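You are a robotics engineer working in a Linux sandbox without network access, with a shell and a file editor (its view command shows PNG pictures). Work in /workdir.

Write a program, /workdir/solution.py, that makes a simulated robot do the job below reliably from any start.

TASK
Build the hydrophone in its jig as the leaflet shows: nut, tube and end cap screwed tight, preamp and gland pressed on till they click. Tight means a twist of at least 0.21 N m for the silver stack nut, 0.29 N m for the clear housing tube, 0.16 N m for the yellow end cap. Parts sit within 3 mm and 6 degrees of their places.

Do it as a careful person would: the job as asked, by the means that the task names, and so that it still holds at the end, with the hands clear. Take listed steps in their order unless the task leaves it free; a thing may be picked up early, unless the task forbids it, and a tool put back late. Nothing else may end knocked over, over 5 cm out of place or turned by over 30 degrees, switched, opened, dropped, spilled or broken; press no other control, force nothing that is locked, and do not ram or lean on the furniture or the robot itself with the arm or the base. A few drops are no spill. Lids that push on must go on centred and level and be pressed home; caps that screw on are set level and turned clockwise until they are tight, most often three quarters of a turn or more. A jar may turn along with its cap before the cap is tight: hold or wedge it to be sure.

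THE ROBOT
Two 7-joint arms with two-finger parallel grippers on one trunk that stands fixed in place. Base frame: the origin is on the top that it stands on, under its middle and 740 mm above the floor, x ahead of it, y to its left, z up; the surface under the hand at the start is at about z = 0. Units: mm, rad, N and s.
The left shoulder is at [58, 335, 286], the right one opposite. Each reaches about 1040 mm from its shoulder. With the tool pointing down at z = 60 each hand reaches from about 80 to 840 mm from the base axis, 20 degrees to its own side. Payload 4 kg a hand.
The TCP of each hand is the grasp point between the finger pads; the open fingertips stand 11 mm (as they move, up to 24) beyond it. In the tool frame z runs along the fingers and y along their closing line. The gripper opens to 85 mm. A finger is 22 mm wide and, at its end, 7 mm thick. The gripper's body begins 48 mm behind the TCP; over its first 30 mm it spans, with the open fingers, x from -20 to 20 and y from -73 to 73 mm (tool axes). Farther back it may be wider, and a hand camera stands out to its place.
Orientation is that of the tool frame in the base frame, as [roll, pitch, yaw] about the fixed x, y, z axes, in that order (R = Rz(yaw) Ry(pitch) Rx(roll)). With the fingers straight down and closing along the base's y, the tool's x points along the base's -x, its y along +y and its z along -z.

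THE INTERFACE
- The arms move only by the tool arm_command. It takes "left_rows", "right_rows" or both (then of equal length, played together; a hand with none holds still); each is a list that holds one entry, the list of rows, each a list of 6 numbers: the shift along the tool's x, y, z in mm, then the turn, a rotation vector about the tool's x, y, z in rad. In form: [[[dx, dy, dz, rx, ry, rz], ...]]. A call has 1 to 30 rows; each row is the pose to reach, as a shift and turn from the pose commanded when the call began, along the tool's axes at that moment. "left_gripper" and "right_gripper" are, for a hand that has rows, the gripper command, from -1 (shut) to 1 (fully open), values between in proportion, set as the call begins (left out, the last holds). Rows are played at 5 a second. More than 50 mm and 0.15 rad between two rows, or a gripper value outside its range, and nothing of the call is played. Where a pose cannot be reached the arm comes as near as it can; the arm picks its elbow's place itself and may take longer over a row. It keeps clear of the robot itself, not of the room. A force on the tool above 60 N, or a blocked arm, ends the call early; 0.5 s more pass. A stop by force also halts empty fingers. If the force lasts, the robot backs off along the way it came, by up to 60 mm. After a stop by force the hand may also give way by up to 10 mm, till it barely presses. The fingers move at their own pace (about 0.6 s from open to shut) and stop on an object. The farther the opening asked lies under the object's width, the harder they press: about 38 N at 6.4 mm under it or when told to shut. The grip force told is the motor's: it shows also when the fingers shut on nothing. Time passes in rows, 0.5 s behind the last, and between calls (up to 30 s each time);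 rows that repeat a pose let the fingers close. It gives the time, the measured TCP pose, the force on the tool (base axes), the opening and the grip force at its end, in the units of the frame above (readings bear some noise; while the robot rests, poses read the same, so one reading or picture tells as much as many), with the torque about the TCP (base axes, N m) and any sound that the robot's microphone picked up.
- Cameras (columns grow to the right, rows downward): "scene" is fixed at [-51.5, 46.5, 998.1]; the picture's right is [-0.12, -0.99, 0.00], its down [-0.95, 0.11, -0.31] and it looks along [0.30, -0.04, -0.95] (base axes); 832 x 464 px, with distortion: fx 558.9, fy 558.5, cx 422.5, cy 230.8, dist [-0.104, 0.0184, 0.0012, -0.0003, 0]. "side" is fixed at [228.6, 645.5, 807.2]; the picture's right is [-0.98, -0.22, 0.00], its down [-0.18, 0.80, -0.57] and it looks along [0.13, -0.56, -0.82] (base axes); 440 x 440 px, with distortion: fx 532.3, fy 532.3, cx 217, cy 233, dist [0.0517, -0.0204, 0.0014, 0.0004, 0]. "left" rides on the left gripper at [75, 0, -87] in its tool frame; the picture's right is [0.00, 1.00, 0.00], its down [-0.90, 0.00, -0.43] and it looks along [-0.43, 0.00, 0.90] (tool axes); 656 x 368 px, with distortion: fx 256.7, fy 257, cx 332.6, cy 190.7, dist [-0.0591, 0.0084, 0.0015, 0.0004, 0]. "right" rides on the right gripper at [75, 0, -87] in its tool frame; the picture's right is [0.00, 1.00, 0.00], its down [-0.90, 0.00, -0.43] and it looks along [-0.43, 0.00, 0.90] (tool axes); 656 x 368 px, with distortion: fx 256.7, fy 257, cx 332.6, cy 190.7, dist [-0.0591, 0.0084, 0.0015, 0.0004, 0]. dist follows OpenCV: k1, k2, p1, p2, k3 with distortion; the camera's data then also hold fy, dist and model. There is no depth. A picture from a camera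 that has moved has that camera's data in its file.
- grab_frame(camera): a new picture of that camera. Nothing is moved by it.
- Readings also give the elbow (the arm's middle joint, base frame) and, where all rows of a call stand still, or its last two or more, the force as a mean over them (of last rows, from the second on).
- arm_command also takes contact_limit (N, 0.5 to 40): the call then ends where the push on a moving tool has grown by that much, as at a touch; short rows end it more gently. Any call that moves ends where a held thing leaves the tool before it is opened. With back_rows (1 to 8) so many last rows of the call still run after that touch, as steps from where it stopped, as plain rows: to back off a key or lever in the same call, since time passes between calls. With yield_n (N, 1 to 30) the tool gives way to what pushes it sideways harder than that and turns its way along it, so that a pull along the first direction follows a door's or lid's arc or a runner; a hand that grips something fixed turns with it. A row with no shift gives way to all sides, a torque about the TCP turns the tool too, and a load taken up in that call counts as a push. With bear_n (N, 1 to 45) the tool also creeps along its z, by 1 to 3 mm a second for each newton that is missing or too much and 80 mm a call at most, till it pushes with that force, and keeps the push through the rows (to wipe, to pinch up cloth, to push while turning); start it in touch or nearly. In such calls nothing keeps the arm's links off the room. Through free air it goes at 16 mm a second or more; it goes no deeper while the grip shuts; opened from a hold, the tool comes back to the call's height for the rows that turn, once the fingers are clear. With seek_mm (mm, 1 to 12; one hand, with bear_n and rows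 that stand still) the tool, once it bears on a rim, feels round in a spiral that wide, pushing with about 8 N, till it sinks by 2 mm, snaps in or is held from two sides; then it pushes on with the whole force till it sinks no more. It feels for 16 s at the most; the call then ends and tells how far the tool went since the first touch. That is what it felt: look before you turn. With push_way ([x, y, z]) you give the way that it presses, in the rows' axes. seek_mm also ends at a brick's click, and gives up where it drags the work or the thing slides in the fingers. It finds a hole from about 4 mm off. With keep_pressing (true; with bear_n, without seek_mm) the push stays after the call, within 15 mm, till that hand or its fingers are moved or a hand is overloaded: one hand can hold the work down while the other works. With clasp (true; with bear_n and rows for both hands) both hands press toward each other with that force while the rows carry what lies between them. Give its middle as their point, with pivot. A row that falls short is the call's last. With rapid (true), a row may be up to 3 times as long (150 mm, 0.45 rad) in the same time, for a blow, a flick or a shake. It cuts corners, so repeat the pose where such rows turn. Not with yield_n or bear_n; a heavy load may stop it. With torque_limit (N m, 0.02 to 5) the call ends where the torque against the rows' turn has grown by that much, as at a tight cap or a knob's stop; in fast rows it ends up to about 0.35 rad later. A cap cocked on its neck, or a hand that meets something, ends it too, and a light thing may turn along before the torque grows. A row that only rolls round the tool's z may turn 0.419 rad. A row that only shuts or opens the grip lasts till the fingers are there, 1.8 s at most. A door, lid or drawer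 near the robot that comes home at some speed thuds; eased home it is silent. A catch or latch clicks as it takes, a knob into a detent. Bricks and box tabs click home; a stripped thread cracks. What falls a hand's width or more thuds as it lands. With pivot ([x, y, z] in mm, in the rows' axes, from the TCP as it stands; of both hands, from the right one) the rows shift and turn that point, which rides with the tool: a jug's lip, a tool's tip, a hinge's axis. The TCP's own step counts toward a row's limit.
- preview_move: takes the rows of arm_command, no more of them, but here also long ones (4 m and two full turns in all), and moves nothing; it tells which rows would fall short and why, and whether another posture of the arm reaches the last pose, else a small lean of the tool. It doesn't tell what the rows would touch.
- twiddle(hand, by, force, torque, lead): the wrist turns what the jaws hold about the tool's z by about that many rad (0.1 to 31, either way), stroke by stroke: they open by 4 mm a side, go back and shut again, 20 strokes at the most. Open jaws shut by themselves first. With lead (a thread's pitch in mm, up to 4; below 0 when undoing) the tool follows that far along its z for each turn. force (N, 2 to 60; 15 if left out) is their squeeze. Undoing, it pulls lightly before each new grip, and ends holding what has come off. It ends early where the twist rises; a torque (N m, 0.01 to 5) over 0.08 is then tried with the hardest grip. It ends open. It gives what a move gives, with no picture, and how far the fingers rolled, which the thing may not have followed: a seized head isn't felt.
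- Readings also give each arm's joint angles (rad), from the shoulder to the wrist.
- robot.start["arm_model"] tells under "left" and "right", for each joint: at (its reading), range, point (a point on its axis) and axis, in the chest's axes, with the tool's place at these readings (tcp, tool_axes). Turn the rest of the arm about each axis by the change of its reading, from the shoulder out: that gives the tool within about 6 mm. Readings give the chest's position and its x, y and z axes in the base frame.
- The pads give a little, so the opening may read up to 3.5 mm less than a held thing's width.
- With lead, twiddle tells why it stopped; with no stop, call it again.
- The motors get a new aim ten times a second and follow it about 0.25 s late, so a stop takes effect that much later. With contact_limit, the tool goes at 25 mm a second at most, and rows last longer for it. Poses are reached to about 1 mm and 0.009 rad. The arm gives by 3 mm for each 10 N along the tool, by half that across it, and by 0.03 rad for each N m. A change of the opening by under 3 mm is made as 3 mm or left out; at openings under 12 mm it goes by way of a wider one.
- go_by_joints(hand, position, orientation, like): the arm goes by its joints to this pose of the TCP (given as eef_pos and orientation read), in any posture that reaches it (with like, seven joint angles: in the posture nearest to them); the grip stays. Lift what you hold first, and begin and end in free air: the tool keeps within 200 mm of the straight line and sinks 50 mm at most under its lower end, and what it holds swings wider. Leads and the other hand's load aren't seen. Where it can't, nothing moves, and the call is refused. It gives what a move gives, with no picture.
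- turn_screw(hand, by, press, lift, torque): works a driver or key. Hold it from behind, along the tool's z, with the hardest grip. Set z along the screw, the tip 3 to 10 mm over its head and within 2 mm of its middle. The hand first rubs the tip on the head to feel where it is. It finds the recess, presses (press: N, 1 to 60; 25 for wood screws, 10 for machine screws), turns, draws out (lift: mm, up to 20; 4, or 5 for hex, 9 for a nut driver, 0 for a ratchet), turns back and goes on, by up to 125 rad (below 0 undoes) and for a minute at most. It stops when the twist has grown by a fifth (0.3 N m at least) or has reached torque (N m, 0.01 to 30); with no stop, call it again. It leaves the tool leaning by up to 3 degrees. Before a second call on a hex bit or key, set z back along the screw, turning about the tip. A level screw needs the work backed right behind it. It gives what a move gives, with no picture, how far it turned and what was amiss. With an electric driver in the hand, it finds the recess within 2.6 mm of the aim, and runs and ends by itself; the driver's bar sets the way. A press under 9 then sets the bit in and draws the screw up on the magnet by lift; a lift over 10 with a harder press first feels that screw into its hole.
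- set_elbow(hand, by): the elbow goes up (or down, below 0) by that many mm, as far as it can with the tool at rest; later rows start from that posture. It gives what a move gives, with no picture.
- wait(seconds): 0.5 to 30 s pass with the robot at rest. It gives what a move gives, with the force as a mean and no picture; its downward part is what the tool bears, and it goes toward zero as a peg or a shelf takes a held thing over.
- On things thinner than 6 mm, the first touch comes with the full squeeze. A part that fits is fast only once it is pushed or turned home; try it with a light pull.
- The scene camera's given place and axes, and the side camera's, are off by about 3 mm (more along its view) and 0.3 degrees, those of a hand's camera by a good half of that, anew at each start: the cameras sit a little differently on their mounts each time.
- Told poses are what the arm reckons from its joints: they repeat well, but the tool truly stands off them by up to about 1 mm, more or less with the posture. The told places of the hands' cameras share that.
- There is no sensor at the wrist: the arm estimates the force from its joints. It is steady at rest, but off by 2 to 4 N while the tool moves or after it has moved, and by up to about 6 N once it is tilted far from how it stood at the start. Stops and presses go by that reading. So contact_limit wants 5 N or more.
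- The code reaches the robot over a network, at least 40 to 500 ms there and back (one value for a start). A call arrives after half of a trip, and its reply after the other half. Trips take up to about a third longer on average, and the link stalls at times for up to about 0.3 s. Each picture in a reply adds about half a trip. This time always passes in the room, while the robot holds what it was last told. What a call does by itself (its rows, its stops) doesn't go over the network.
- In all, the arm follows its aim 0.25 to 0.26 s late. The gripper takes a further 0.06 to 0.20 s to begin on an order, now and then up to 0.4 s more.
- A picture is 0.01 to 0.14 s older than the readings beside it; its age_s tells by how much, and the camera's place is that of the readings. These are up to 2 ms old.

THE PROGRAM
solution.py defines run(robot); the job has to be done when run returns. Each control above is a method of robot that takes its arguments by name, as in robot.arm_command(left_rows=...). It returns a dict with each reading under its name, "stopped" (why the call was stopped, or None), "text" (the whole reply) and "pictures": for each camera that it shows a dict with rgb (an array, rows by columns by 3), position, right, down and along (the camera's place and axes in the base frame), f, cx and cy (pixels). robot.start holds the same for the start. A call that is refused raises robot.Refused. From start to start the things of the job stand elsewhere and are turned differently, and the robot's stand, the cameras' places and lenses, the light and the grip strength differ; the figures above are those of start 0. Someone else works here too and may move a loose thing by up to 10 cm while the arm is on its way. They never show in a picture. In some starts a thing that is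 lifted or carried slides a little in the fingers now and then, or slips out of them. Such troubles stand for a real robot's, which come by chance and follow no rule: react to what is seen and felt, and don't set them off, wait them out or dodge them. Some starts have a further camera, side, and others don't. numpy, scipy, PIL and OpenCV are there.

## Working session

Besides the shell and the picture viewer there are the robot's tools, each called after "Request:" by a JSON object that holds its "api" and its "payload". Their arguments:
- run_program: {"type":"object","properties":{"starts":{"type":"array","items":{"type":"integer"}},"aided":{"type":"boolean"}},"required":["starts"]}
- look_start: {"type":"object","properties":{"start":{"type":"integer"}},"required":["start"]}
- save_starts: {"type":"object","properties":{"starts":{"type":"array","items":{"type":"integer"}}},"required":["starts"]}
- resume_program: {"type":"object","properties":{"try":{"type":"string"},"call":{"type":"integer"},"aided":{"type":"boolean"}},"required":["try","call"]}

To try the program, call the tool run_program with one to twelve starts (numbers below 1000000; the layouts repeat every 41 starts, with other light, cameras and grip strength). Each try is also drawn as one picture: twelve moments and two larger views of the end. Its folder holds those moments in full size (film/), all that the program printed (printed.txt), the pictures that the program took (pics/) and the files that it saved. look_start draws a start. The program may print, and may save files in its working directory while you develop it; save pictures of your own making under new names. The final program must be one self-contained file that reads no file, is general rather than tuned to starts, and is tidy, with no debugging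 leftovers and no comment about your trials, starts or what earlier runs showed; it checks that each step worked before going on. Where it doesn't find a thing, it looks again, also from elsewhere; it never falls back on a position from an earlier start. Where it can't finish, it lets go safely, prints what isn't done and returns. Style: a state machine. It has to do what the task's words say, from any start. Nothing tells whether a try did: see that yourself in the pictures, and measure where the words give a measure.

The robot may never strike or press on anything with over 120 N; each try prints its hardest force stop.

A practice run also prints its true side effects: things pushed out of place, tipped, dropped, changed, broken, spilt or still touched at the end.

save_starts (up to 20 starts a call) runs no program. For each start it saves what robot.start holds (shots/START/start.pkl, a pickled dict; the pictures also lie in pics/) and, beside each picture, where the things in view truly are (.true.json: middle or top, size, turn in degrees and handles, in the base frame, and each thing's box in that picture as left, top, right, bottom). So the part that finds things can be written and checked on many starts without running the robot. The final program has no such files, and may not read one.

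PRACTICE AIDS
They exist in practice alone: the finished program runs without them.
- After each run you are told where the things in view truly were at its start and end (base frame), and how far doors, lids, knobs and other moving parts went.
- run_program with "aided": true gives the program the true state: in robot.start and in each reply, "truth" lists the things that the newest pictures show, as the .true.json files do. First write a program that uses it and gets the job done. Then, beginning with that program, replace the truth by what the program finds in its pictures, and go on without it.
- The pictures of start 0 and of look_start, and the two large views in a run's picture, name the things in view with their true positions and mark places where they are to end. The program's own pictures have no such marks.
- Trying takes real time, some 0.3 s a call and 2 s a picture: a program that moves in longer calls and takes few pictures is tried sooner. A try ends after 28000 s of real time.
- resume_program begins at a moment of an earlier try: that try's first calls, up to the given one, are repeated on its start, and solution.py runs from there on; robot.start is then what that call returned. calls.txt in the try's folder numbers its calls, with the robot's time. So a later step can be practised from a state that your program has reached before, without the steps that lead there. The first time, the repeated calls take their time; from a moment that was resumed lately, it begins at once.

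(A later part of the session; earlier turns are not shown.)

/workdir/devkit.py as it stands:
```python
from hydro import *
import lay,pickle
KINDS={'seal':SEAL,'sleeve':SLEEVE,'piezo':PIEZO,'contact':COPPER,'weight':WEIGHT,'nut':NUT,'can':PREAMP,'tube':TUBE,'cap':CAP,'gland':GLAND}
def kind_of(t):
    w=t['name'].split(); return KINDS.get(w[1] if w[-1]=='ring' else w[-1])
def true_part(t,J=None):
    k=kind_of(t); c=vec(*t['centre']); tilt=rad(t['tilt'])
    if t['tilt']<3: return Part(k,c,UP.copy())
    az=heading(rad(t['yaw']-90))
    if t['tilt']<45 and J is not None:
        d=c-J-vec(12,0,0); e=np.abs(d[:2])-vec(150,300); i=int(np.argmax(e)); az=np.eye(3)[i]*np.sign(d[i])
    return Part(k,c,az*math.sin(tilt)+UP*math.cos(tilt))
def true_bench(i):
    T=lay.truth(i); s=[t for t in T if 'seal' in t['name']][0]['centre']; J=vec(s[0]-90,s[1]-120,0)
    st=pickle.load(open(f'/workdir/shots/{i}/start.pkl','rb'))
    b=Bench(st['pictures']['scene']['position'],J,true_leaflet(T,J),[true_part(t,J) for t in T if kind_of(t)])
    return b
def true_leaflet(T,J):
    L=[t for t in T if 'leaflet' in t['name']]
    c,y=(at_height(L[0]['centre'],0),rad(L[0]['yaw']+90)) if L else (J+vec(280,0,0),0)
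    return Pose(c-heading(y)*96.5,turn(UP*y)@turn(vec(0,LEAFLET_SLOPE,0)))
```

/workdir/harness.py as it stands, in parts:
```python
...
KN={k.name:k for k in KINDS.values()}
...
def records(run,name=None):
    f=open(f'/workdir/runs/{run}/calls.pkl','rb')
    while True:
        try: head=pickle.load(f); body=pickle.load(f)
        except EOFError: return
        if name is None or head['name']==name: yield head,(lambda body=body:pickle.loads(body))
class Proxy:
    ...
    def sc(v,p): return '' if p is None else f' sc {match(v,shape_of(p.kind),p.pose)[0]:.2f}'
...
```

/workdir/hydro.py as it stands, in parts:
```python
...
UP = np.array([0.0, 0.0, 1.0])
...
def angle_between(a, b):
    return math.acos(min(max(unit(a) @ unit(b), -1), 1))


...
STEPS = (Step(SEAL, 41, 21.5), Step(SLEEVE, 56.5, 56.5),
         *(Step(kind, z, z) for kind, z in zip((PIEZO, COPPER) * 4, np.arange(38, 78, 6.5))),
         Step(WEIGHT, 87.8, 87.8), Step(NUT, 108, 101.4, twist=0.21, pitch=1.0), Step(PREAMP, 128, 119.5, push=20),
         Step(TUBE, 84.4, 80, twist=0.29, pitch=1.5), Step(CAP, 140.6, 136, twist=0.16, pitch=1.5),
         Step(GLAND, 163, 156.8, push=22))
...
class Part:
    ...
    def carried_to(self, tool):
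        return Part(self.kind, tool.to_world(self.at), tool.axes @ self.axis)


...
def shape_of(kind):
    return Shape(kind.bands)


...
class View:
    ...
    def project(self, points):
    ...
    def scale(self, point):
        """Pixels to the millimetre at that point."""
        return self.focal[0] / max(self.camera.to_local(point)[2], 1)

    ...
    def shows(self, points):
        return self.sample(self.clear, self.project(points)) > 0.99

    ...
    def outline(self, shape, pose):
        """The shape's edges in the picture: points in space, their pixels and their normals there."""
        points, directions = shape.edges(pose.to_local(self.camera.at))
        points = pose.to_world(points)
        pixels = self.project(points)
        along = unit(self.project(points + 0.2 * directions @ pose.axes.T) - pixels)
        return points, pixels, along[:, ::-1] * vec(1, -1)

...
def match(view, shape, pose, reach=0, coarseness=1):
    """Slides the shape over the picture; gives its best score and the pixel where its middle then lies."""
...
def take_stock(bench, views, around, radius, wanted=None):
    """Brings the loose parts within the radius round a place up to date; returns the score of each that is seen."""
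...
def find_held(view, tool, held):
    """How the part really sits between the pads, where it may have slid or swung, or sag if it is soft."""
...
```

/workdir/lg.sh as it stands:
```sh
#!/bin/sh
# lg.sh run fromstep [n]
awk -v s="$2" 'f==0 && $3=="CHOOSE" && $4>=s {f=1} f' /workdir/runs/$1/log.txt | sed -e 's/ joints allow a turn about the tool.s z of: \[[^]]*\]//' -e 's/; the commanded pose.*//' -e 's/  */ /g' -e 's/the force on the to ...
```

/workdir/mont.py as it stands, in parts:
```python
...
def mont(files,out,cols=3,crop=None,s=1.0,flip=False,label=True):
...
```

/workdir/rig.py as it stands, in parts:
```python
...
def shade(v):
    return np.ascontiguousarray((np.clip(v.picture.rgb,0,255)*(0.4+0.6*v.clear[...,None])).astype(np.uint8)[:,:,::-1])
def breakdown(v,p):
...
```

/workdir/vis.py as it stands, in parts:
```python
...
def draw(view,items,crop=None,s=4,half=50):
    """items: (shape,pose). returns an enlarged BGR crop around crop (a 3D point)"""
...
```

```bash
cd /workdir && ./lg.sh 027_start46 0 200 210 | sed -n '27,42p'; echo ...; ./lg.sh 027_start46 0 200 210 | grep -B8 -A22 "TROUBLE stopped in row 6 (right" | cut -c1-200; echo == 47;  ./lg.sh 027_start47 12 200 200 | grep -v -E "take_stock (end c|cable|$)" | head -60
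```

```text
[100 191] PICK 0 l cpu 44
[106 200] find_again shift [-0.1 -0.2 -0. ] true [166.0, -30.0, 3.0] tilt 0 err [-0.5 0.3 -0.7] sc 0.64
[110 210] FIT 0 l cpu 44
[113 213] find_held change [-0.2 -0.1 -0.1] 0.4deg true [356.0, -39.0, 138.0] tilt 0 err [-1.4 -0.8 -0.6] sc 0.44
[113 213] find_rod [355.1 -39.9 -0. ] change [ 0.5 -0. -0. ]
[118 228] CHECK 0 l cpu 45
[121 230] find_on_work seal ring [354.6 -39.8 20.2] ax [-0. -0. 1.] true [356.0, -39.0, 29.0] tilt 16 err [-1.4 -0.8 -8.8] sc 0.12
[121 230] CHOOSE 1 l cpu 45
[121 230] LOOK 1 l cpu 45
[127 236] take_stock sleeve [397.6 312. 22.3] ax [0. 0. 1.] true [398.0, 312.0, 23.0] tilt 0 err [-0.4 -0. -0.7] 0.62; piezo 0.48
[127 236] PICK 1 l cpu 47
[131 238] find_again shift [-0.4 0.1 -0. ] true [398.0, 312.0, 23.0] tilt 0 err [-0.9 0.1 -0.8] sc 0.58
[135 246] FIT 1 l cpu 47
[138 250] find_held change [ 0.3 -0.5 1.3] 0.9deg true [356.0, -40.0, 157.0] tilt 0 err [-0.6 -0.2 -0.7] sc 0.41
[138 250] find_rod [354.7 -39.8 -0. ] change [ 0.1 0.1 -0. ]
[140 254] arm_command {} p [354.5, -40.7, 173.8] F [-2.1, 1.1, 1.6] Mz 0.13 w 12.0 q7 -1.283 | left stopped in row 11 (left hand): touch
...
[170 306] CHECK 2 l cpu 50
[173 308] find_on_work piezo ring [354.6 -39.9 37.1] ax [0.01 0. 1. ] true [356.0, -40.0, 38.0] tilt 0 err [-1.4 0.1 -0.9] sc 0.33
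[173 308] CHOOSE 3 l cpu 50
[173 308] LOOK 3 r cpu 50
[181 317] take_stock contact ring [ 359.4 -144.5 19.6] ax [0. 0. 1.] true [360.0, -145.0, 20.0] tilt 0 err [-0.6 0.5 -0.4] 0.71; conta 0.65; conta 0.64; cable 0.37
[181 317] PICK 3 r cpu 54
[185 322] find_again shift [ 0.2 -0.1 -0. ] true [360.0, -145.0, 20.0] tilt 0 err [-0.4 0.4 -0.4] sc 0.76
[189 330] arm_command {} p [359.4, -144.3, 100.0] F [-0.3, 0.6, 0.3] Mz -0.08 w 0.0 q7 -1.517 | right stopped in row 6 (right hand): the held thing left the tool
[189 330] TROUBLE stopped in row 6 (right hand): the held thing left the tool
[189 330] RECOVER 3 r cpu 54
[191 332] CHOOSE 3 r cpu 54
[191 332] LOOK 3 r cpu 54
[197 337] take_stock contact ring [ 284.4 -144.3 19.6] ax [0. 0. 1.] true [285.0, -145.0, 20.0] tilt 0 err [-0.6 0.7 -0.4] 0.70; conta 0.63; stack 0.54; conta 0.33
[197 337] PICK 3 r cpu 57
[201 342] find_again shift [ 0.5 -0.5 -0. ] true [285.0, -145.0, 20.0] tilt 0 err [-0.1 0.2 -0.4] sc 0.77
[205 351] FIT 3 r cpu 57
[208 353] find_held change [-0.8 -0. -0.1] 0.8deg true [355.0, -40.0, 138.0] tilt 1 err [-1.2 1.1 -0.6] sc 0.51
[208 353] find_rod [354.6 -39.3 -0. ] change [ 0.3 0.3 -0. ]
[213 366] CHECK 3 r cpu 58
[216 368] find_on_work contact ring [354.3 -39.5 44.3] ax [-0. 0.01 1. ] true [355.0, -40.0, 45.0] tilt 0 err [-0.7 0.5 -0.7] sc 0.37
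[216 368] CHOOSE 4 r cpu 58
[216 368] LOOK 4 l cpu 58
[224 377] take_stock piezo ring [284.7 130.2 21. ] ax [0. 0. 1.] true [285.0, 130.0, 21.0] tilt 0 err [-0.3 0.2 -0. ] 0.63
[224 377] PICK 4 l cpu 59
[228 379] find_again shift [ 0.3 0. -0. ] true [285.0, 130.0, 21.0] tilt 0 err [-0.1 0.2 -0. ] sc 0.69
[232 387] FIT 4 l cpu 59
[235 391] find_held change [-0.5 -0.1 0.1] 1.7deg true [355.0, -40.0, 138.0] tilt 1 err [ 0.3 -0.1 0.2] sc 0.34
[235 391] find_rod [354.9 -40. -0. ] change [ 0.3 -0.1 -0. ]
[240 404] CHECK 4 l cpu 60
[243 406] find_on_work piezo ring [354.8 -40.1 50.3] ax [0. 0. 1.] true [356.0, -40.0, 51.0] tilt 0 err [-1.2 -0.1 -0.7] sc 0.42
[243 406] CHOOSE 5 l cpu 60
== 47
[438 953] CHOOSE 12 l cpu 72
[438 953] LOOK 12 l cpu 72
[444 959] take_stock housing tube [441.5 -5.7 36.7] ax [ 0.23 0.97 -0.02] true [442.0, -6.0, 36.0] tilt 91 err [-0.5 0.3 0.7] 0.48
[444 959] PICK 12 l cpu 73
[448 963] find_again shift [ 0.2 0.4 -0. ] true [442.0, -6.0, 36.0] tilt 91 err [-0.3 0.7 0.7] sc 0.48
[452 973] STAGE 12 l cpu 73
[455 978] find_held change [-0.4 0.2 0.2] 0.2deg true [466.0, -100.0, 137.0] tilt 0 err [-0.8 -0.8 0.7] sc 0.21
[458 986] arm_command {} p [460.0, -104.8, 88.4] F [0.2, 0.5, 2.4] Mz 0.0 w 52.4 q7 -2.227 | left stopped in row 9 (left hand): touch
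[460 988] CHOOSE 12 l cpu 74
[460 988] LOOK 12 r cpu 74
[468 1002] TROUBLE the housing tube is not where it was seen
[468 1002] RECOVER 12 r cpu 76
[468 1002] CHOOSE 12 r cpu 76
[468 1002] SEARCH 12 r cpu 76
[527 1096] TROUBLE the housing tube is nowhere to be seen
[527 1096] RECOVER 12 l cpu 105
[527 1096] CHOOSE 12 l cpu 105
[527 1096] SEARCH 12 l cpu 105
[531 1100] CHOOSE 12 l cpu 110
[531 1100] LOOK 12 r cpu 110
[537 1115] take_stock housing tube [465.5 -99.4 65.1] ax [0. 0. 1.] true [466.0, -99.0, 65.0] tilt 0 err [-0.5 -0.4 0.1] 0.34
[537 1115] PICK 12 r cpu 112
[541 1120] find_again shift [0.1 0.1 0. ] true [466.0, -99.0, 65.0] tilt 0 err [-0.4 -0.3 0.1] sc 0.35
[545 1128] FIT 12 r cpu 113
[548 1131] find_held None
[548 1131] TROUBLE the housing tube is not in the hand as it was taken
[548 1131] RECOVER 12 r cpu 113
[549 1133] STAGE 12 r cpu 113
[552 1136] find_held change [-0.3 0.2 -0.4] 0.0deg true [465.0, -100.0, 137.0] tilt 0 err [-0.3 -0.2 0.7] sc 0.38
[555 1144] arm_command {} p [465.6, -100.2, 110.3] F [-0.5, 1.5, 3.5] Mz 0.02 w 52.4 q7 -2.159 | right stopped in row 8 (right hand): touch
[557 1147] CHOOSE 12 r cpu 114
[557 1147] LOOK 12 r cpu 114
[563 1159] set_elbow {'by': 97.6229292083508} p [499.5, -41.0, 174.4] F [1.5, 1.3, 0.4] Mz -0.17 w 84.8 q7 1.415 | 
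[564 1159] take_stock housing tube [ 465.3 -100.1 65.3] ax [0. 0. 1.] true [465.0, -100.0, 65.0] tilt 0 err [ 0.3 -0.1 0.3] 0.38
[564 1159] PICK 12 r cpu 117
[568 1164] find_again shift [0.1 0.1 0. ] true [465.0, -100.0, 65.0] tilt 0 err [ 0.4 -0. 0.3] sc 0.50
[572 1172] FIT 12 r cpu 117
[575 1175] find_held change [-0.3 -0.2 -1.2] 0.3deg true [355.0, 10.0, 197.0] tilt 0 err [-0.3 -0.6 0.7] sc 0.24
[575 1175] find_rod [355.8 9.6 0. ] change [ 0.5 -0.1 0. ]
[578 1190] arm_command {} p [355.6, 9.0, 130.4] F [0.2, 1.9, 3.3] Mz -0.17 w 52.9 q7 1.194 | right stopped in row 28 (right hand): touch
[579 1192] SCREW 12 r cpu 118
[581 1218] twiddle {'by': 8} p [355.6, 9.2, 130.0] F [0.4, 1.3, 1.1] Mz -0.14 w 66.4 q7 -2.847 | fingers rolled: 7.994 strokes: 3
[583 1264] twiddle {'by': 8} p [355.5, 9.6, 127.6] F [0.2, 0.5, 0.7] Mz -0.16 w 66.1 q7 -0.922 | fingers rolled: 7.994 strokes: 4
[585 1291] twiddle {'by': 8} p [355.2, 9.7, 127.7] F [-0.1, 0.0, 0.3] Mz -0.12 w 66.4 q7 -0.702 | fingers rolled: 2.827 strokes: 4 stopped: the twist at the wrist rose to the torque asked for
[587 1304] twiddle {'by': 8} p [354.7, 9.7, 127.0] F [0.2, 2.5, -0.1] Mz -0.24 w 66.4 q7 -0.857 | fingers rolled: 0.017 strokes: 2 stopped: the twist at the wrist rose to the torque asked for
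[589 1308] CHECK 12 r cpu 118
[592 1312] find_on_work housing tube [355.3 9.7 80.7] ax [ 0. -0. 1.] true [355.0, 10.0, 80.0] tilt 0 err [ 0.3 -0.3 0.7] sc 0.35
[592 1312] CHOOSE 13 r cpu 118
[592 1312] LOOK 13 r cpu 119
[598 1319] PICK 13 r cpu 120
[602 1322] find_again shift [-0. -0.1 -0. ] true [468.0, -339.0, 10.0] tilt 0 err [ 0. -0.4 -0. ] sc 0.73
[606 1331] FIT 13 r cpu 120
[609 1336] find_held change [-0.2 0.3 -0.3] 0.5deg true [354.0, 11.0, 157.0] tilt 0 err [ 0.3 -0.4 0.9] sc 0.68
[609 1336] find_rod [355.5 9.7 0. ] change [0.2 0.1 0. ]
[611 1340] arm_command {} p [355.1, 9.1, 153.6] F [-1.2, -0.7, 3.4] Mz -0.23 w 57.1 q7 0.415 | right stopped in row 11 (right hand): touch
[612 1342] SCREW 13 r cpu 120
[614 1378] twiddle {'by': 8} p [355.2, 9.5, 152.6] F [0.8, -0.2, 2.1] Mz -0.21 w 71.1 q7 -1.059 | fingers rolled: 7.994 strokes: 4
[616 1414] twiddle {'by': 8} p [355.1, 9.8, 150.1] F [0.2, 0.5, 0.3] Mz -0.18 w 71.1 q7 -2.573 | fingers rolled: 7.994 strokes: 4
[618 1442] twiddle {'by': 8} p [355.3, 9.9, 150.0] F [0.1, 1.3, -0.3] Mz -0.29 w 71.7 q7 -0.958 | fingers rolled: 2.496 strokes: 3 stopped: the twist at the wrist rose to the torque asked for
[620 1455] twiddle {'by': 8} p [355.4, 9.9, 150.3] F [0.5, 1.6, -0.3] Mz -0.19 w 72.5 q7 -1.042 | fingers rolled: 0.035 strokes: 2 stopped: the twist at the wrist rose to the torque asked for
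```

```bash
cd /workdir && export OMP_NUM_THREADS=1 && cat > t/held.py <<'E'
from harness import *; from rig import *
import glob
K=KN[os.environ['K']]; ims=[]
for run in [r[5:] for r in sorted(glob.glob('runs/'+os.environ.get('R','027')+'*'))]:
    if not os.path.exists(f'runs/{run}/calls.pkl'): continue
    for head,load in records(run,'find_held'):
        if STEPS[min(head['done'],14)].kind is not K and head['done']>0: continue
        v,tool,held=load()
        if held.kind is not K: continue
        r=find_held(v,tool,held)
        p=(r or held).carried_to(tool); t=[t for t in head['truth'] if kind_of(t) is K]; t=min(t,key=lambda t:np.linalg.norm(t['centre']-p.at))
        print(len(ims),run[9:],head['n'],'slant',round(math.degrees(angle_between(held.axis,-UP))),None if r is None else (r.at-held.at).round(1),'err',((p.at-t['centre'])@tool.axes).round(1),'tilt',round(math.degrees(p.tilt)),t['tilt'],f'{match(v,shape_of(p.kind),p.pose)[0]:.2f}',breakdown(v,p) if os.environ.get('B') else '')
        ims.append(cv2.resize(draw(v,[(shape_of(p.kind),p.pose)],p.at,s=int(os.environ.get('S',2)),half=int(os.environ.get('H',110))),(380,380),interpolation=cv2.INTER_AREA))
pick=[int(i) for i in os.environ['I'].split()] if 'I' in os.environ else range(min(len(ims),10))
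mont([ims[i] for i in pick],'v/held.png',5)
E
K="cable gland" S=4 H=55 B=1 python - < t/held.py
```

```text
0 45 601 slant 77 [ 0.2 -0.1 -0.6] err [-0.2  0.  -0.8] tilt 86 91 0.36 edge 0.37 clear 0.80 black 1.00 (h-89 d0.10 l11)
1 45 624 slant 90 [0.1 0.3 0.4] err [0.2 0.4 1.8] tilt 8 2 0.15 edge 0.35 clear 0.46 brass 0.92 (h-80 d1.07 l62) black 0.66 (h118 d0.11 l21)
2 47 649 slant 101 [-0.3  0.1 -0.4] err [ 0.4 -0.4 -0.2] tilt 91 91 0.41 edge 0.52 clear 0.73 brass 0.95 (h-77 d1.03 l88) black 0.82 (h-68 d0.09 l22)
3 47 674 slant 90 [-0.6  0.3  0.3] err [ 0.1  0.7 -0.4] tilt 20 1 0.31 edge 0.32 clear 0.75 black 1.00 (h139 d0.08 l27)
4 47 679 slant 70 [ 0.6 -0.3 -0.9] err [ 1.4  0.4 -2.2] tilt 106 112 0.27 edge 0.37 clear 0.75 brass 0.80 (h-73 d0.70 l177) black 0.82 (h-138 d0.10 l11)
5 47 705 slant 90 None err [-0.9 -1.  -1.1] tilt 0 4 0.00 edge 0.00 clear 0.00 brass 0.92 (h-83 d1.10 l79) black 0.44 (h-81 d0.08 l41)
6 47 711 slant 90 [0.6 0.1 1.7] err [-0.3  0.6 -0.3] tilt 91 93 0.41 edge 0.45 clear 0.75 brass 0.99 (h-88 d0.93 l57) black 0.91 (h-67 d0.08 l16)
7 47 736 slant 90 [-0.5  0.3  0.3] err [-0.3 -0.4 -0.4] tilt 20 1 0.32 edge 0.32 clear 0.75 black 1.00 (h140 d0.08 l25)
8 47 741 slant 70 [-0.2 -0.4 -3. ] err [ 1.9  0.6 -2.4] tilt 105 111 0.33 edge 0.40 clear 0.75 brass 0.68 (h-74 d0.66 l110) black 0.94 (h-153 d0.11 l16)
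9 47 767 slant 90 None err [-2.3 -0.5 -2.3] tilt 0 1 0.00 edge 0.00 clear 0.00 brass 0.96 (h-83 d1.08 l77) black 0.50 (h-82 d0.09 l30)
10 47 773 slant 90 [0.9 0.2 2.3] err [ 0.2 -0.3 -0.1] tilt 89 91 0.35 edge 0.46 clear 0.77 brass 0.94 (h-93 d0.88 l58) black 0.81 (h-91 d0.08 l17)
11 47 796 slant 90 None err [ 0.3 -0.6 -0.2] tilt 0 2 0.00 edge 0.00 clear 0.00 brass 0.65 (h-84 d1.18 l91) black 0.49 (h-82 d0.05 l36)
12 47 800 slant 90 [-0.2  0.2  0.3] err [-1.2  0.3 -0. ] tilt 93 92 0.45 edge 0.50 clear 0.73 brass 0.93 (h-75 d0.97 l84) black 1.00 (h-67 d0.07 l19)
13 47 824 slant 64 [0.5 0.2 0.6] err [ 0.  -0.1 -0.7] tilt 92 92 0.44 edge 0.51 clear 0.90 brass 0.94 (h-76 d0.92 l89) black 0.97 (h-74 d0.05 l12)
14 47 846 slant 66 [-0.  -0.1 -0.7] err [ 0.9 -0.3 -0.8] tilt 89 90 0.42 edge 0.45 clear 0.85 black 0.95 (h-102 d0.08 l18)
15 47 870 slant 90 [1.2 0.1 2.3] err [ 1.9 -0.1  1.9] tilt 25 1 0.26 edge 0.29 clear 0.89 black 0.89 (h41 d0.06 l20)
16 48 552 slant 90 [0.3 0.4 1.3] err [-0.3 -1.1 -0. ] tilt 0 0 0.23 edge 0.27 clear 0.78 brass 0.95 (h-81 d1.03 l72) black 0.83 (h-65 d0.07 l31)
17 51 518 slant 90 [ 0.5 -0.2  1. ] err [-0.7 -0.1  0.1] tilt 90 89 0.48 edge 0.53 clear 0.86 brass 0.94 (h-76 d0.86 l44) black 1.00 (h-95 d0.10 l18)
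```

View /workdir/v/held.png

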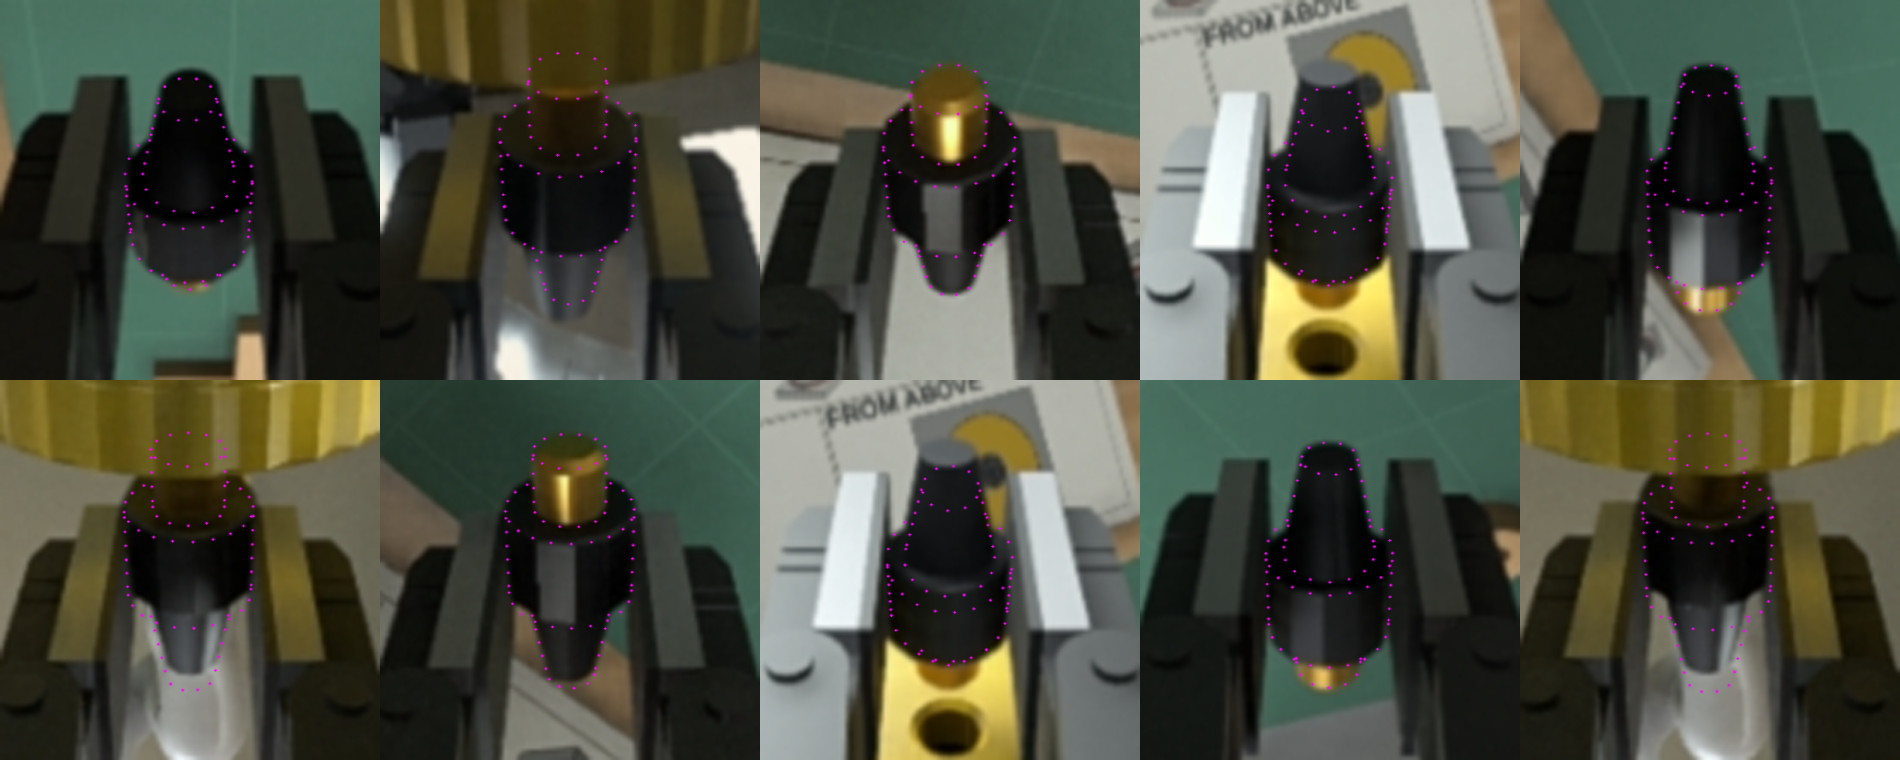

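```bash
cd /workdir && export OMP_NUM_THREADS=1 && K="housing tube" S=2 H=130 B=1 I="0 2 3 4 5 6 7 8 10 11" python - < t/held.py; grep -h -B1 "swung" runs/027_start4[35]/log.txt | cut -c1-160
```

```text
0 42 422 slant 60 [ 1.2 -0.1 -0.1] err [-0.3 -0.4 -1.1] tilt 0 0 0.28 edge 0.60 clear 0.77 clear 1.00 (h-47 d0.13 l114) black 0.49 (h111 d0.05 l70)
1 44 430 slant 62 [-0.   0.1 -1.4] err [ 1.1  0.1 -2.3] tilt 1 1 0.16 edge 0.37 clear 0.78 clear 0.55 (h-100 d0.20 l112) black 0.54 (h119 d0.06 l59)
2 45 481 slant 91 [-0.3  0.1 -0.2] err [-0.7  0.1 -0.6] tilt 90 90 0.28 edge 0.55 clear 0.91 clear 1.00 (h165 d0.13 l208) black 0.23 (h139 d0.08 l87)
3 45 506 slant 56 [ 0.1 -0.   0. ] err [ 0.3 -1.1 -0.3] tilt 0 0 0.21 edge 0.51 clear 0.82 clear 1.00 (h-153 d0.11 l103) black 0.51 (h55 d0.04 l69)
4 45 530 slant 0 [0.4 0.1 0.8] err [ 0.  -0.7  0.2] tilt 0 0 0.23 edge 0.41 clear 0.81 clear 0.75 (h-167 d0.23 l137) black 0.67 (h140 d0.11 l63)
5 47 455 slant 56 [-0.4  0.2  0.2] err [-0.   0.  -1.3] tilt 0 0 0.21 edge 0.48 clear 0.81 clear 1.00 (h-168 d0.10 l101) black 0.46 (h-61 d0.05 l69)
6 47 548 slant 0 None err [ 1.3 -0.  -0.7] tilt 0 0 0.26 edge 0.46 clear 0.80 clear 0.58 (h-159 d0.20 l110) black 0.84 (h27 d0.08 l43)
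7 47 552 slant 0 [-0.3  0.2 -0.4] err [ 0.1  0.3 -0.7] tilt 0 0 0.38 edge 0.56 clear 0.80 clear 0.64 (h-153 d0.20 l87) black 0.92 (h-153 d0.12 l27)
8 47 575 slant 0 [-0.3 -0.2 -1.2] err [-0.2 -0.6 -0.7] tilt 0 0 0.24 edge 0.51 clear 0.83 clear 0.44 (h-157 d0.32 l105) black 0.78 (h-119 d0.12 l46)
9 48 405 slant 82 [-0.2 -0.2 -1.2] err [ 0.1 -0.7  0.6] tilt 3 2 0.45 edge 0.50 clear 0.84 clear 0.95 (h-100 d0.10 l95) black 0.93 (h-64 d0.04 l46)
10 48 432 slant 0 [ 0.1 -0.1  0.4] err [ 0.7 -0.4 -0.9] tilt 0 0 0.26 edge 0.42 clear 0.81 clear 0.67 (h-160 d0.22 l90) black 0.80 (h-97 d0.12 l36)
11 48 457 slant 0 None err [ 1.   0.2 -1.3] tilt 0 0 0.18 edge 0.40 clear 0.82 clear 0.46 (h-155 d0.25 l84) black 0.78 (h-84 d0.10 l41)
12 48 463 slant 0 [-0.3 -0.2  0.1] err [-0.8 -0.  -0.9] tilt 0 0 0.35 edge 0.49 clear 0.84 clear 0.82 (h-160 d0.19 l72) black 0.84 (h-92 d0.16 l19)
13 48 485 slant 0 [-0.  -0.1  0.1] err [-0.4  0.2 -0.7] tilt 0 0 0.31 edge 0.48 clear 0.83 clear 0.58 (h-157 d0.26 l73) black 0.93 (h-119 d0.12 l24)
14 51 427 slant 48 None err [ 0.5  0.5 -0.8] tilt 0 0 0.09 edge 0.35 clear 0.80 clear 0.71 (h148 d0.10 l53) black 0.32 (h123 d0.06 l87)
15 51 451 slant 0 [0.1 0.2 0.9] err [ 0.1  0.2 -0.3] tilt 0 0 0.22 edge 0.44 clear 0.82 clear 0.55 (h-155 d0.26 l111) black 0.76 (h-17 d0.09 l46)
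[343 579]     find_held change [-0.7 -0.  -0. ] 28.5deg true [355.0, 11.0, 143.0] tilt 1 err [-1.3  0.6 -0.3] sc 0.32
[343 579] TROUBLE the stack nut has swung in the fingers
--
[195 369]     find_held change [-1.6 -0.4 -0.4] 27.5deg true [353.0, 11.0, 138.0] tilt 28 err [-0.1  1.   0.3] sc 0.51
[195 369] TROUBLE the piezo ring has swung in the fingers
```

View /workdir/v/held.png

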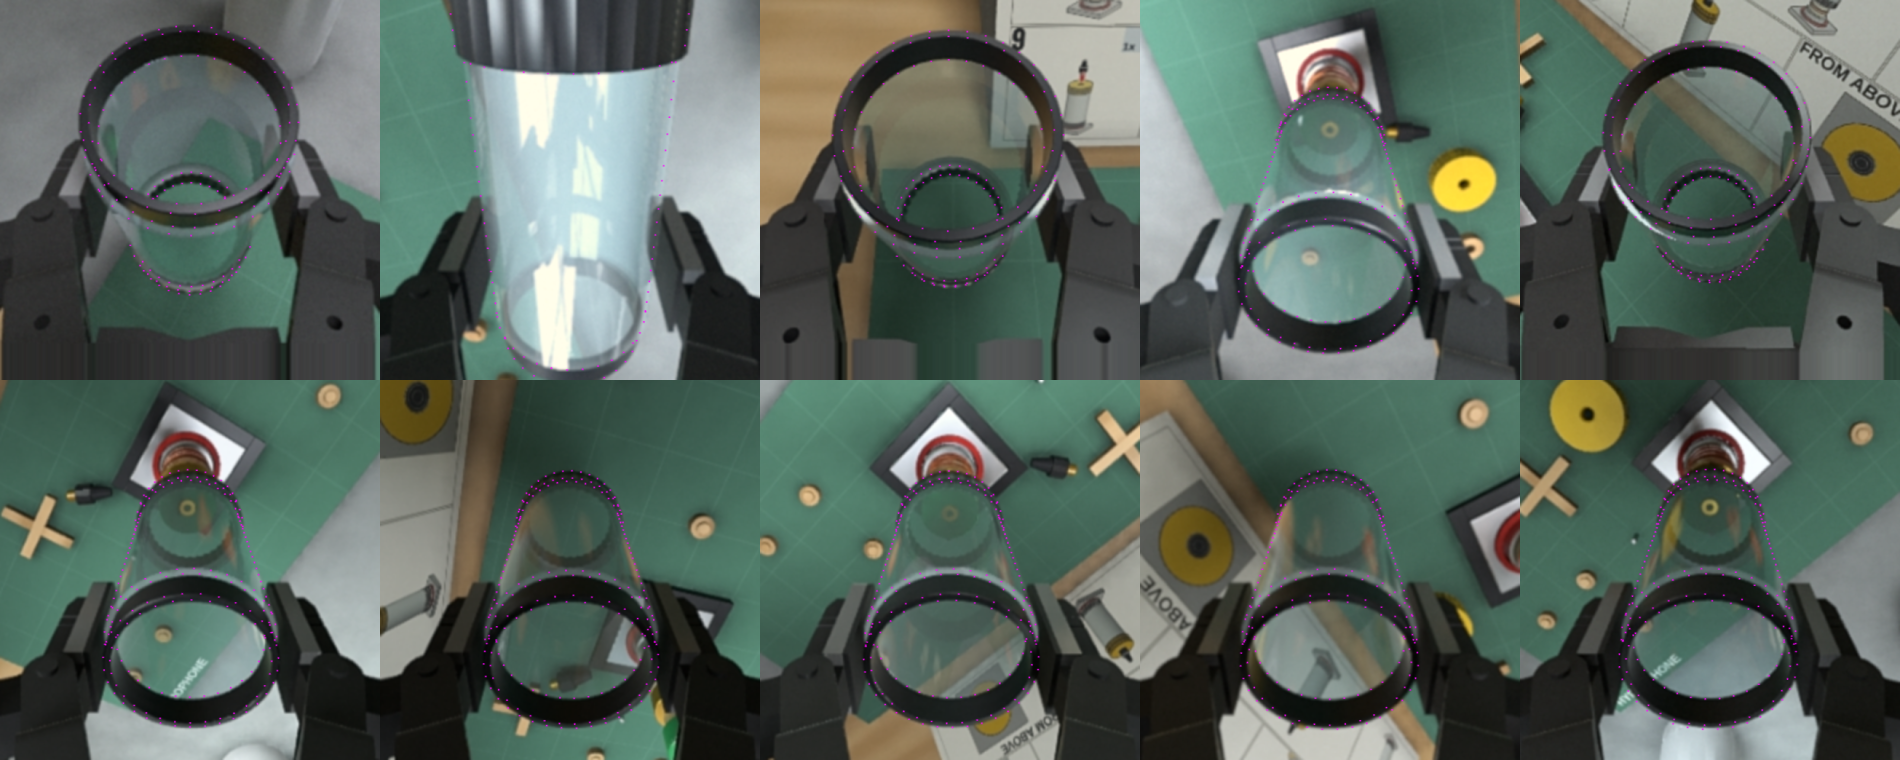

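```bash
cd /workdir && ./lg.sh 027_start49 10 200 200 | grep -v -E "RECOVER|CHOOSE" | head -24; grep take_stock runs/027_start49/log.txt | head -3 | cut -c1-250; echo == 51; ./lg.sh 027_start51 14 200 200 | grep -v -E "RECOVER|CHOOSE" | head -50;  ./lg.sh 027_start49 0 300 200 | grep -B3 -A5 "piezo ring is not"
```

```text
[345 729] LOOK 10 l cpu 72
[349 745] set_elbow {'by': 269.93003607067675} p [53.0, 127.0, 148.9] F [1.7, 1.5, -1.3] Mz 0.06 w 85.0 q7 2.262 | 
[353 752] take_stock 
[353 752] TROUBLE the stack nut is not where it was seen
[353 752] SEARCH 10 l cpu 73
[356 760] take_stock end c 0.71; housi 0.48; stack 0.36; pream 0.33; cable 0.19
[356 760] LOOK 10 l cpu 75
[364 785] take_stock 
[364 785] TROUBLE the stack nut is not where it was seen
[364 785] SEARCH 10 l cpu 77
[367 793] take_stock end c 0.71; housi 0.46; pream 0.34; stack 0.31; cable 0.31
[367 793] LOOK 10 r cpu 79
[371 811] set_elbow {'by': 141.1070199364276} p [-78.4, 107.8, 147.7] F [2.0, -1.5, 1.0] Mz -0.08 w 85.0 q7 2.161 | 
[375 814] take_stock stack 0.35
[375 814] LOOK 10 l cpu 82
[386 850] set_elbow {'by': 97.44688112014512} p [93.1, -179.1, 116.6] F [1.7, -0.1, -2.5] Mz -0.13 w 85.0 q7 1.679 | 
[387 850] take_stock 
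[387 850] TROUBLE the stack nut is not where it was seen
[387 850] SEARCH 10 l cpu 84
[391 864] take_stock end c 0.70; housi 0.48; pream 0.34; stack 0.31; cable 0.17
[391 864] LOOK 10 r cpu 87
[398 882] take_stock 
[398 882] TROUBLE the stack nut is not where it was seen
[398 882] SEARCH 10 r cpu 89
[25 61]     take_stock conta 0.75; end c 0.72; conta 0.72; conta 0.71; tail  0.69; piezo 0.66; piezo 0.65; piezo 0.59; seal  0.59; piezo 0.56; sleev 0.48; housi 0.46; pream 0.33; cable 0.32
[25 61]     take_stock end c 0.77; conta 0.70; seal  0.65; tail  0.65; sleev 0.62; piezo 0.61; conta 0.61; piezo 0.55; conta 0.53; pream 0.52; piezo 0.51; piezo 0.35; stack 0.33
[46 120]     take_stock end c 0.73; seal  0.69; sleev 0.68; conta 0.67; tail  0.65; conta 0.58; pream 0.55; piezo 0.52; piezo 0.49; piezo 0.49; housi 0.47; conta 0.47; stack 0.37
== 51
[501 1329] LOOK 14 r cpu 87
[507 1336] take_stock cable gland [420.5 -68.2 19.2] ax [-0.3 -0.96 -0. ] true [421.0, -67.0, 19.0] tilt 90 err [-0.5 -1.2 0.2] 0.30
[507 1336] PICK 14 r cpu 88
[511 1343] find_again shift [-0.9 0.7 0. ] true [421.0, -67.0, 19.0] tilt 90 err [-1.4 -0.5 0.2] sc 0.25
[515 1352] STAGE 14 r cpu 89
[518 1356] find_held change [ 0.5 -0.2 1. ] 0.1deg true [466.0, -119.0, 89.0] tilt 89 err [-0.3 -0.6 -0.1] sc 0.48
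[521 1364] arm_command {} p [466.7, -115.1, 35.6] F [-1.0, 0.1, 1.3] Mz 0.02 w 38.9 q7 0.564 | right head pan, tilt: [-0.169, 1.201] stopped in row 8 (right hand): touch
[523 1367] LOOK 14 r cpu 89
[529 1375] take_stock 
[529 1375] TROUBLE the cable gland is not where it was seen
[529 1375] SEARCH 14 r cpu 90
[532 1380] take_stock 
[533 1380] take_stock 
[536 1386] take_stock 
[539 1389] take_stock cable 0.23
[539 1389] LOOK 14 l cpu 94
[547 1400] take_stock 
[547 1400] TROUBLE the cable gland is not where it was seen
[547 1400] SEARCH 14 l cpu 95
[550 1404] take_stock 
[551 1404] take_stock 
[554 1410] take_stock 
[557 1413] take_stock 
[560 1417] take_stock 
[563 1421] take_stock 
[566 1425] take_stock 
[571 1432] take_stock 
[576 1441] take_stock 
[581 1449] take_stock 
[584 1452] take_stock 
[587 1457] take_stock 
[590 1461] take_stock 
[593 1464] take_stock 
[596 1469] take_stock cable 0.25
[596 1469] LOOK 14 r cpu 107
[602 1485] set_elbow {'by': 52.31906588802599} p [369.5, -199.8, 279.1] F [-1.1, 0.8, 0.8] Mz -0.09 w 85.2 q7 -1.766 | head pan, tilt: [-0.169, 1.201]
[605 1490] take_stock 
[605 1490] TROUBLE the cable gland is not where it was seen
[605 1490] SEARCH 14 r cpu 109
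[608 1494] take_stock 
[609 1494] take_stock cable 0.25
[609 1494] LOOK 14 l cpu 112
[609 1494] TROUBLE the left hand finds no place to look from
[609 1494] LOOK 14 l cpu 114
[609 1494] TROUBLE the left hand finds no place to look from
[609 1494] LOOK 14 l cpu 116
[609 1494] TROUBLE the left hand finds no place to look from
[261 568] CHOOSE 8 l cpu 60
[261 568] LOOK 8 l cpu 60
[267 582] take_stock 
[267 582] TROUBLE the piezo ring is not where it was seen
[267 582] RECOVER 8 l cpu 61
[267 582] CHOOSE 8 l cpu 61
[267 582] SEARCH 8 l cpu 61
[270 587] take_stock end c 0.72; tail 0.68; piezo 0.55; housi 0.48; stack 0.34; pream 0.33; cable 0.30
[270 587] CHOOSE 8 l cpu 64
```

```bash
cd /workdir && export OMP_NUM_THREADS=1 && cat > t/show.py <<'E'
from harness import *; from rig import *
ims=[]
for spec in os.environ['W'].split():
    run,n=spec.split(':'); 
    for head,load in records(run):
        if head['n']!=int(n) or head['name']!='take_stock' or load() is None: continue
        b,views,*rest=load(); sc=take_stock(b,views,*rest)
        for v in views:
            im=shade(v)
            for p,s in sc.items():
                for q in v.outline(shape_of(p.kind),p.pose)[1]:
                    if np.abs(q).max()<3000: cv2.circle(im,tuple(q.round().astype(int)),0,(255,0,255),-1)
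                cv2.putText(im,f'{p.kind.name[:5]} {s:.2f}',tuple(v.project(p.at).astype(int)+(10,0)),0,.4,(255,0,255),1)
            for t in head['truth']:
                if len(rest)>2 and kind_of(t) is rest[2]:
                    p=true_part(t,b.jig); cv2.circle(im,tuple(v.project(p.at).astype(int)),int(25+p.kind.half*v.scale(p.at)),(0,255,255),1)
                    if v.shows(p.at[None])[0]: print(spec,t['centre'],t['tilt'],f'{match(v,shape_of(p.kind),p.pose)[0]:.2f}',breakdown(v,p))
            ims.append(im)
mont(ims,'v/a.png',int(os.environ.get('C',3)),s=float(os.environ.get('Z',1)))
E
W="027_start49:356 027_start49:367 027_start51:529 027_start47:468" Z=0.8 python - < t/show.py
```

```text
027_start51:529 [469.0, -109.0, 19.0] 90 0.01 edge 0.10 clear 1.00 brass 0.00 (h-109 d0.11 l25) black 0.50 (h-60 d0.09 l48)
027_start51:529 [469.0, -109.0, 19.0] 90 0.00 edge 0.04 clear 1.00 brass 0.00 (h-96 d0.11 l40) black 0.52 (h-75 d0.12 l56)
027_start47:468 [466.0, -99.0, 65.0] 0 0.16 edge 0.40 clear 0.75 clear 0.99 (h-168 d0.13 l91) black 0.33 (h-156 d0.04 l75)
027_start47:468 [466.0, -99.0, 65.0] 0 0.14 edge 0.37 clear 1.00 clear 0.89 (h-161 d0.21 l84) black 0.36 (h-36 d0.09 l74)
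```

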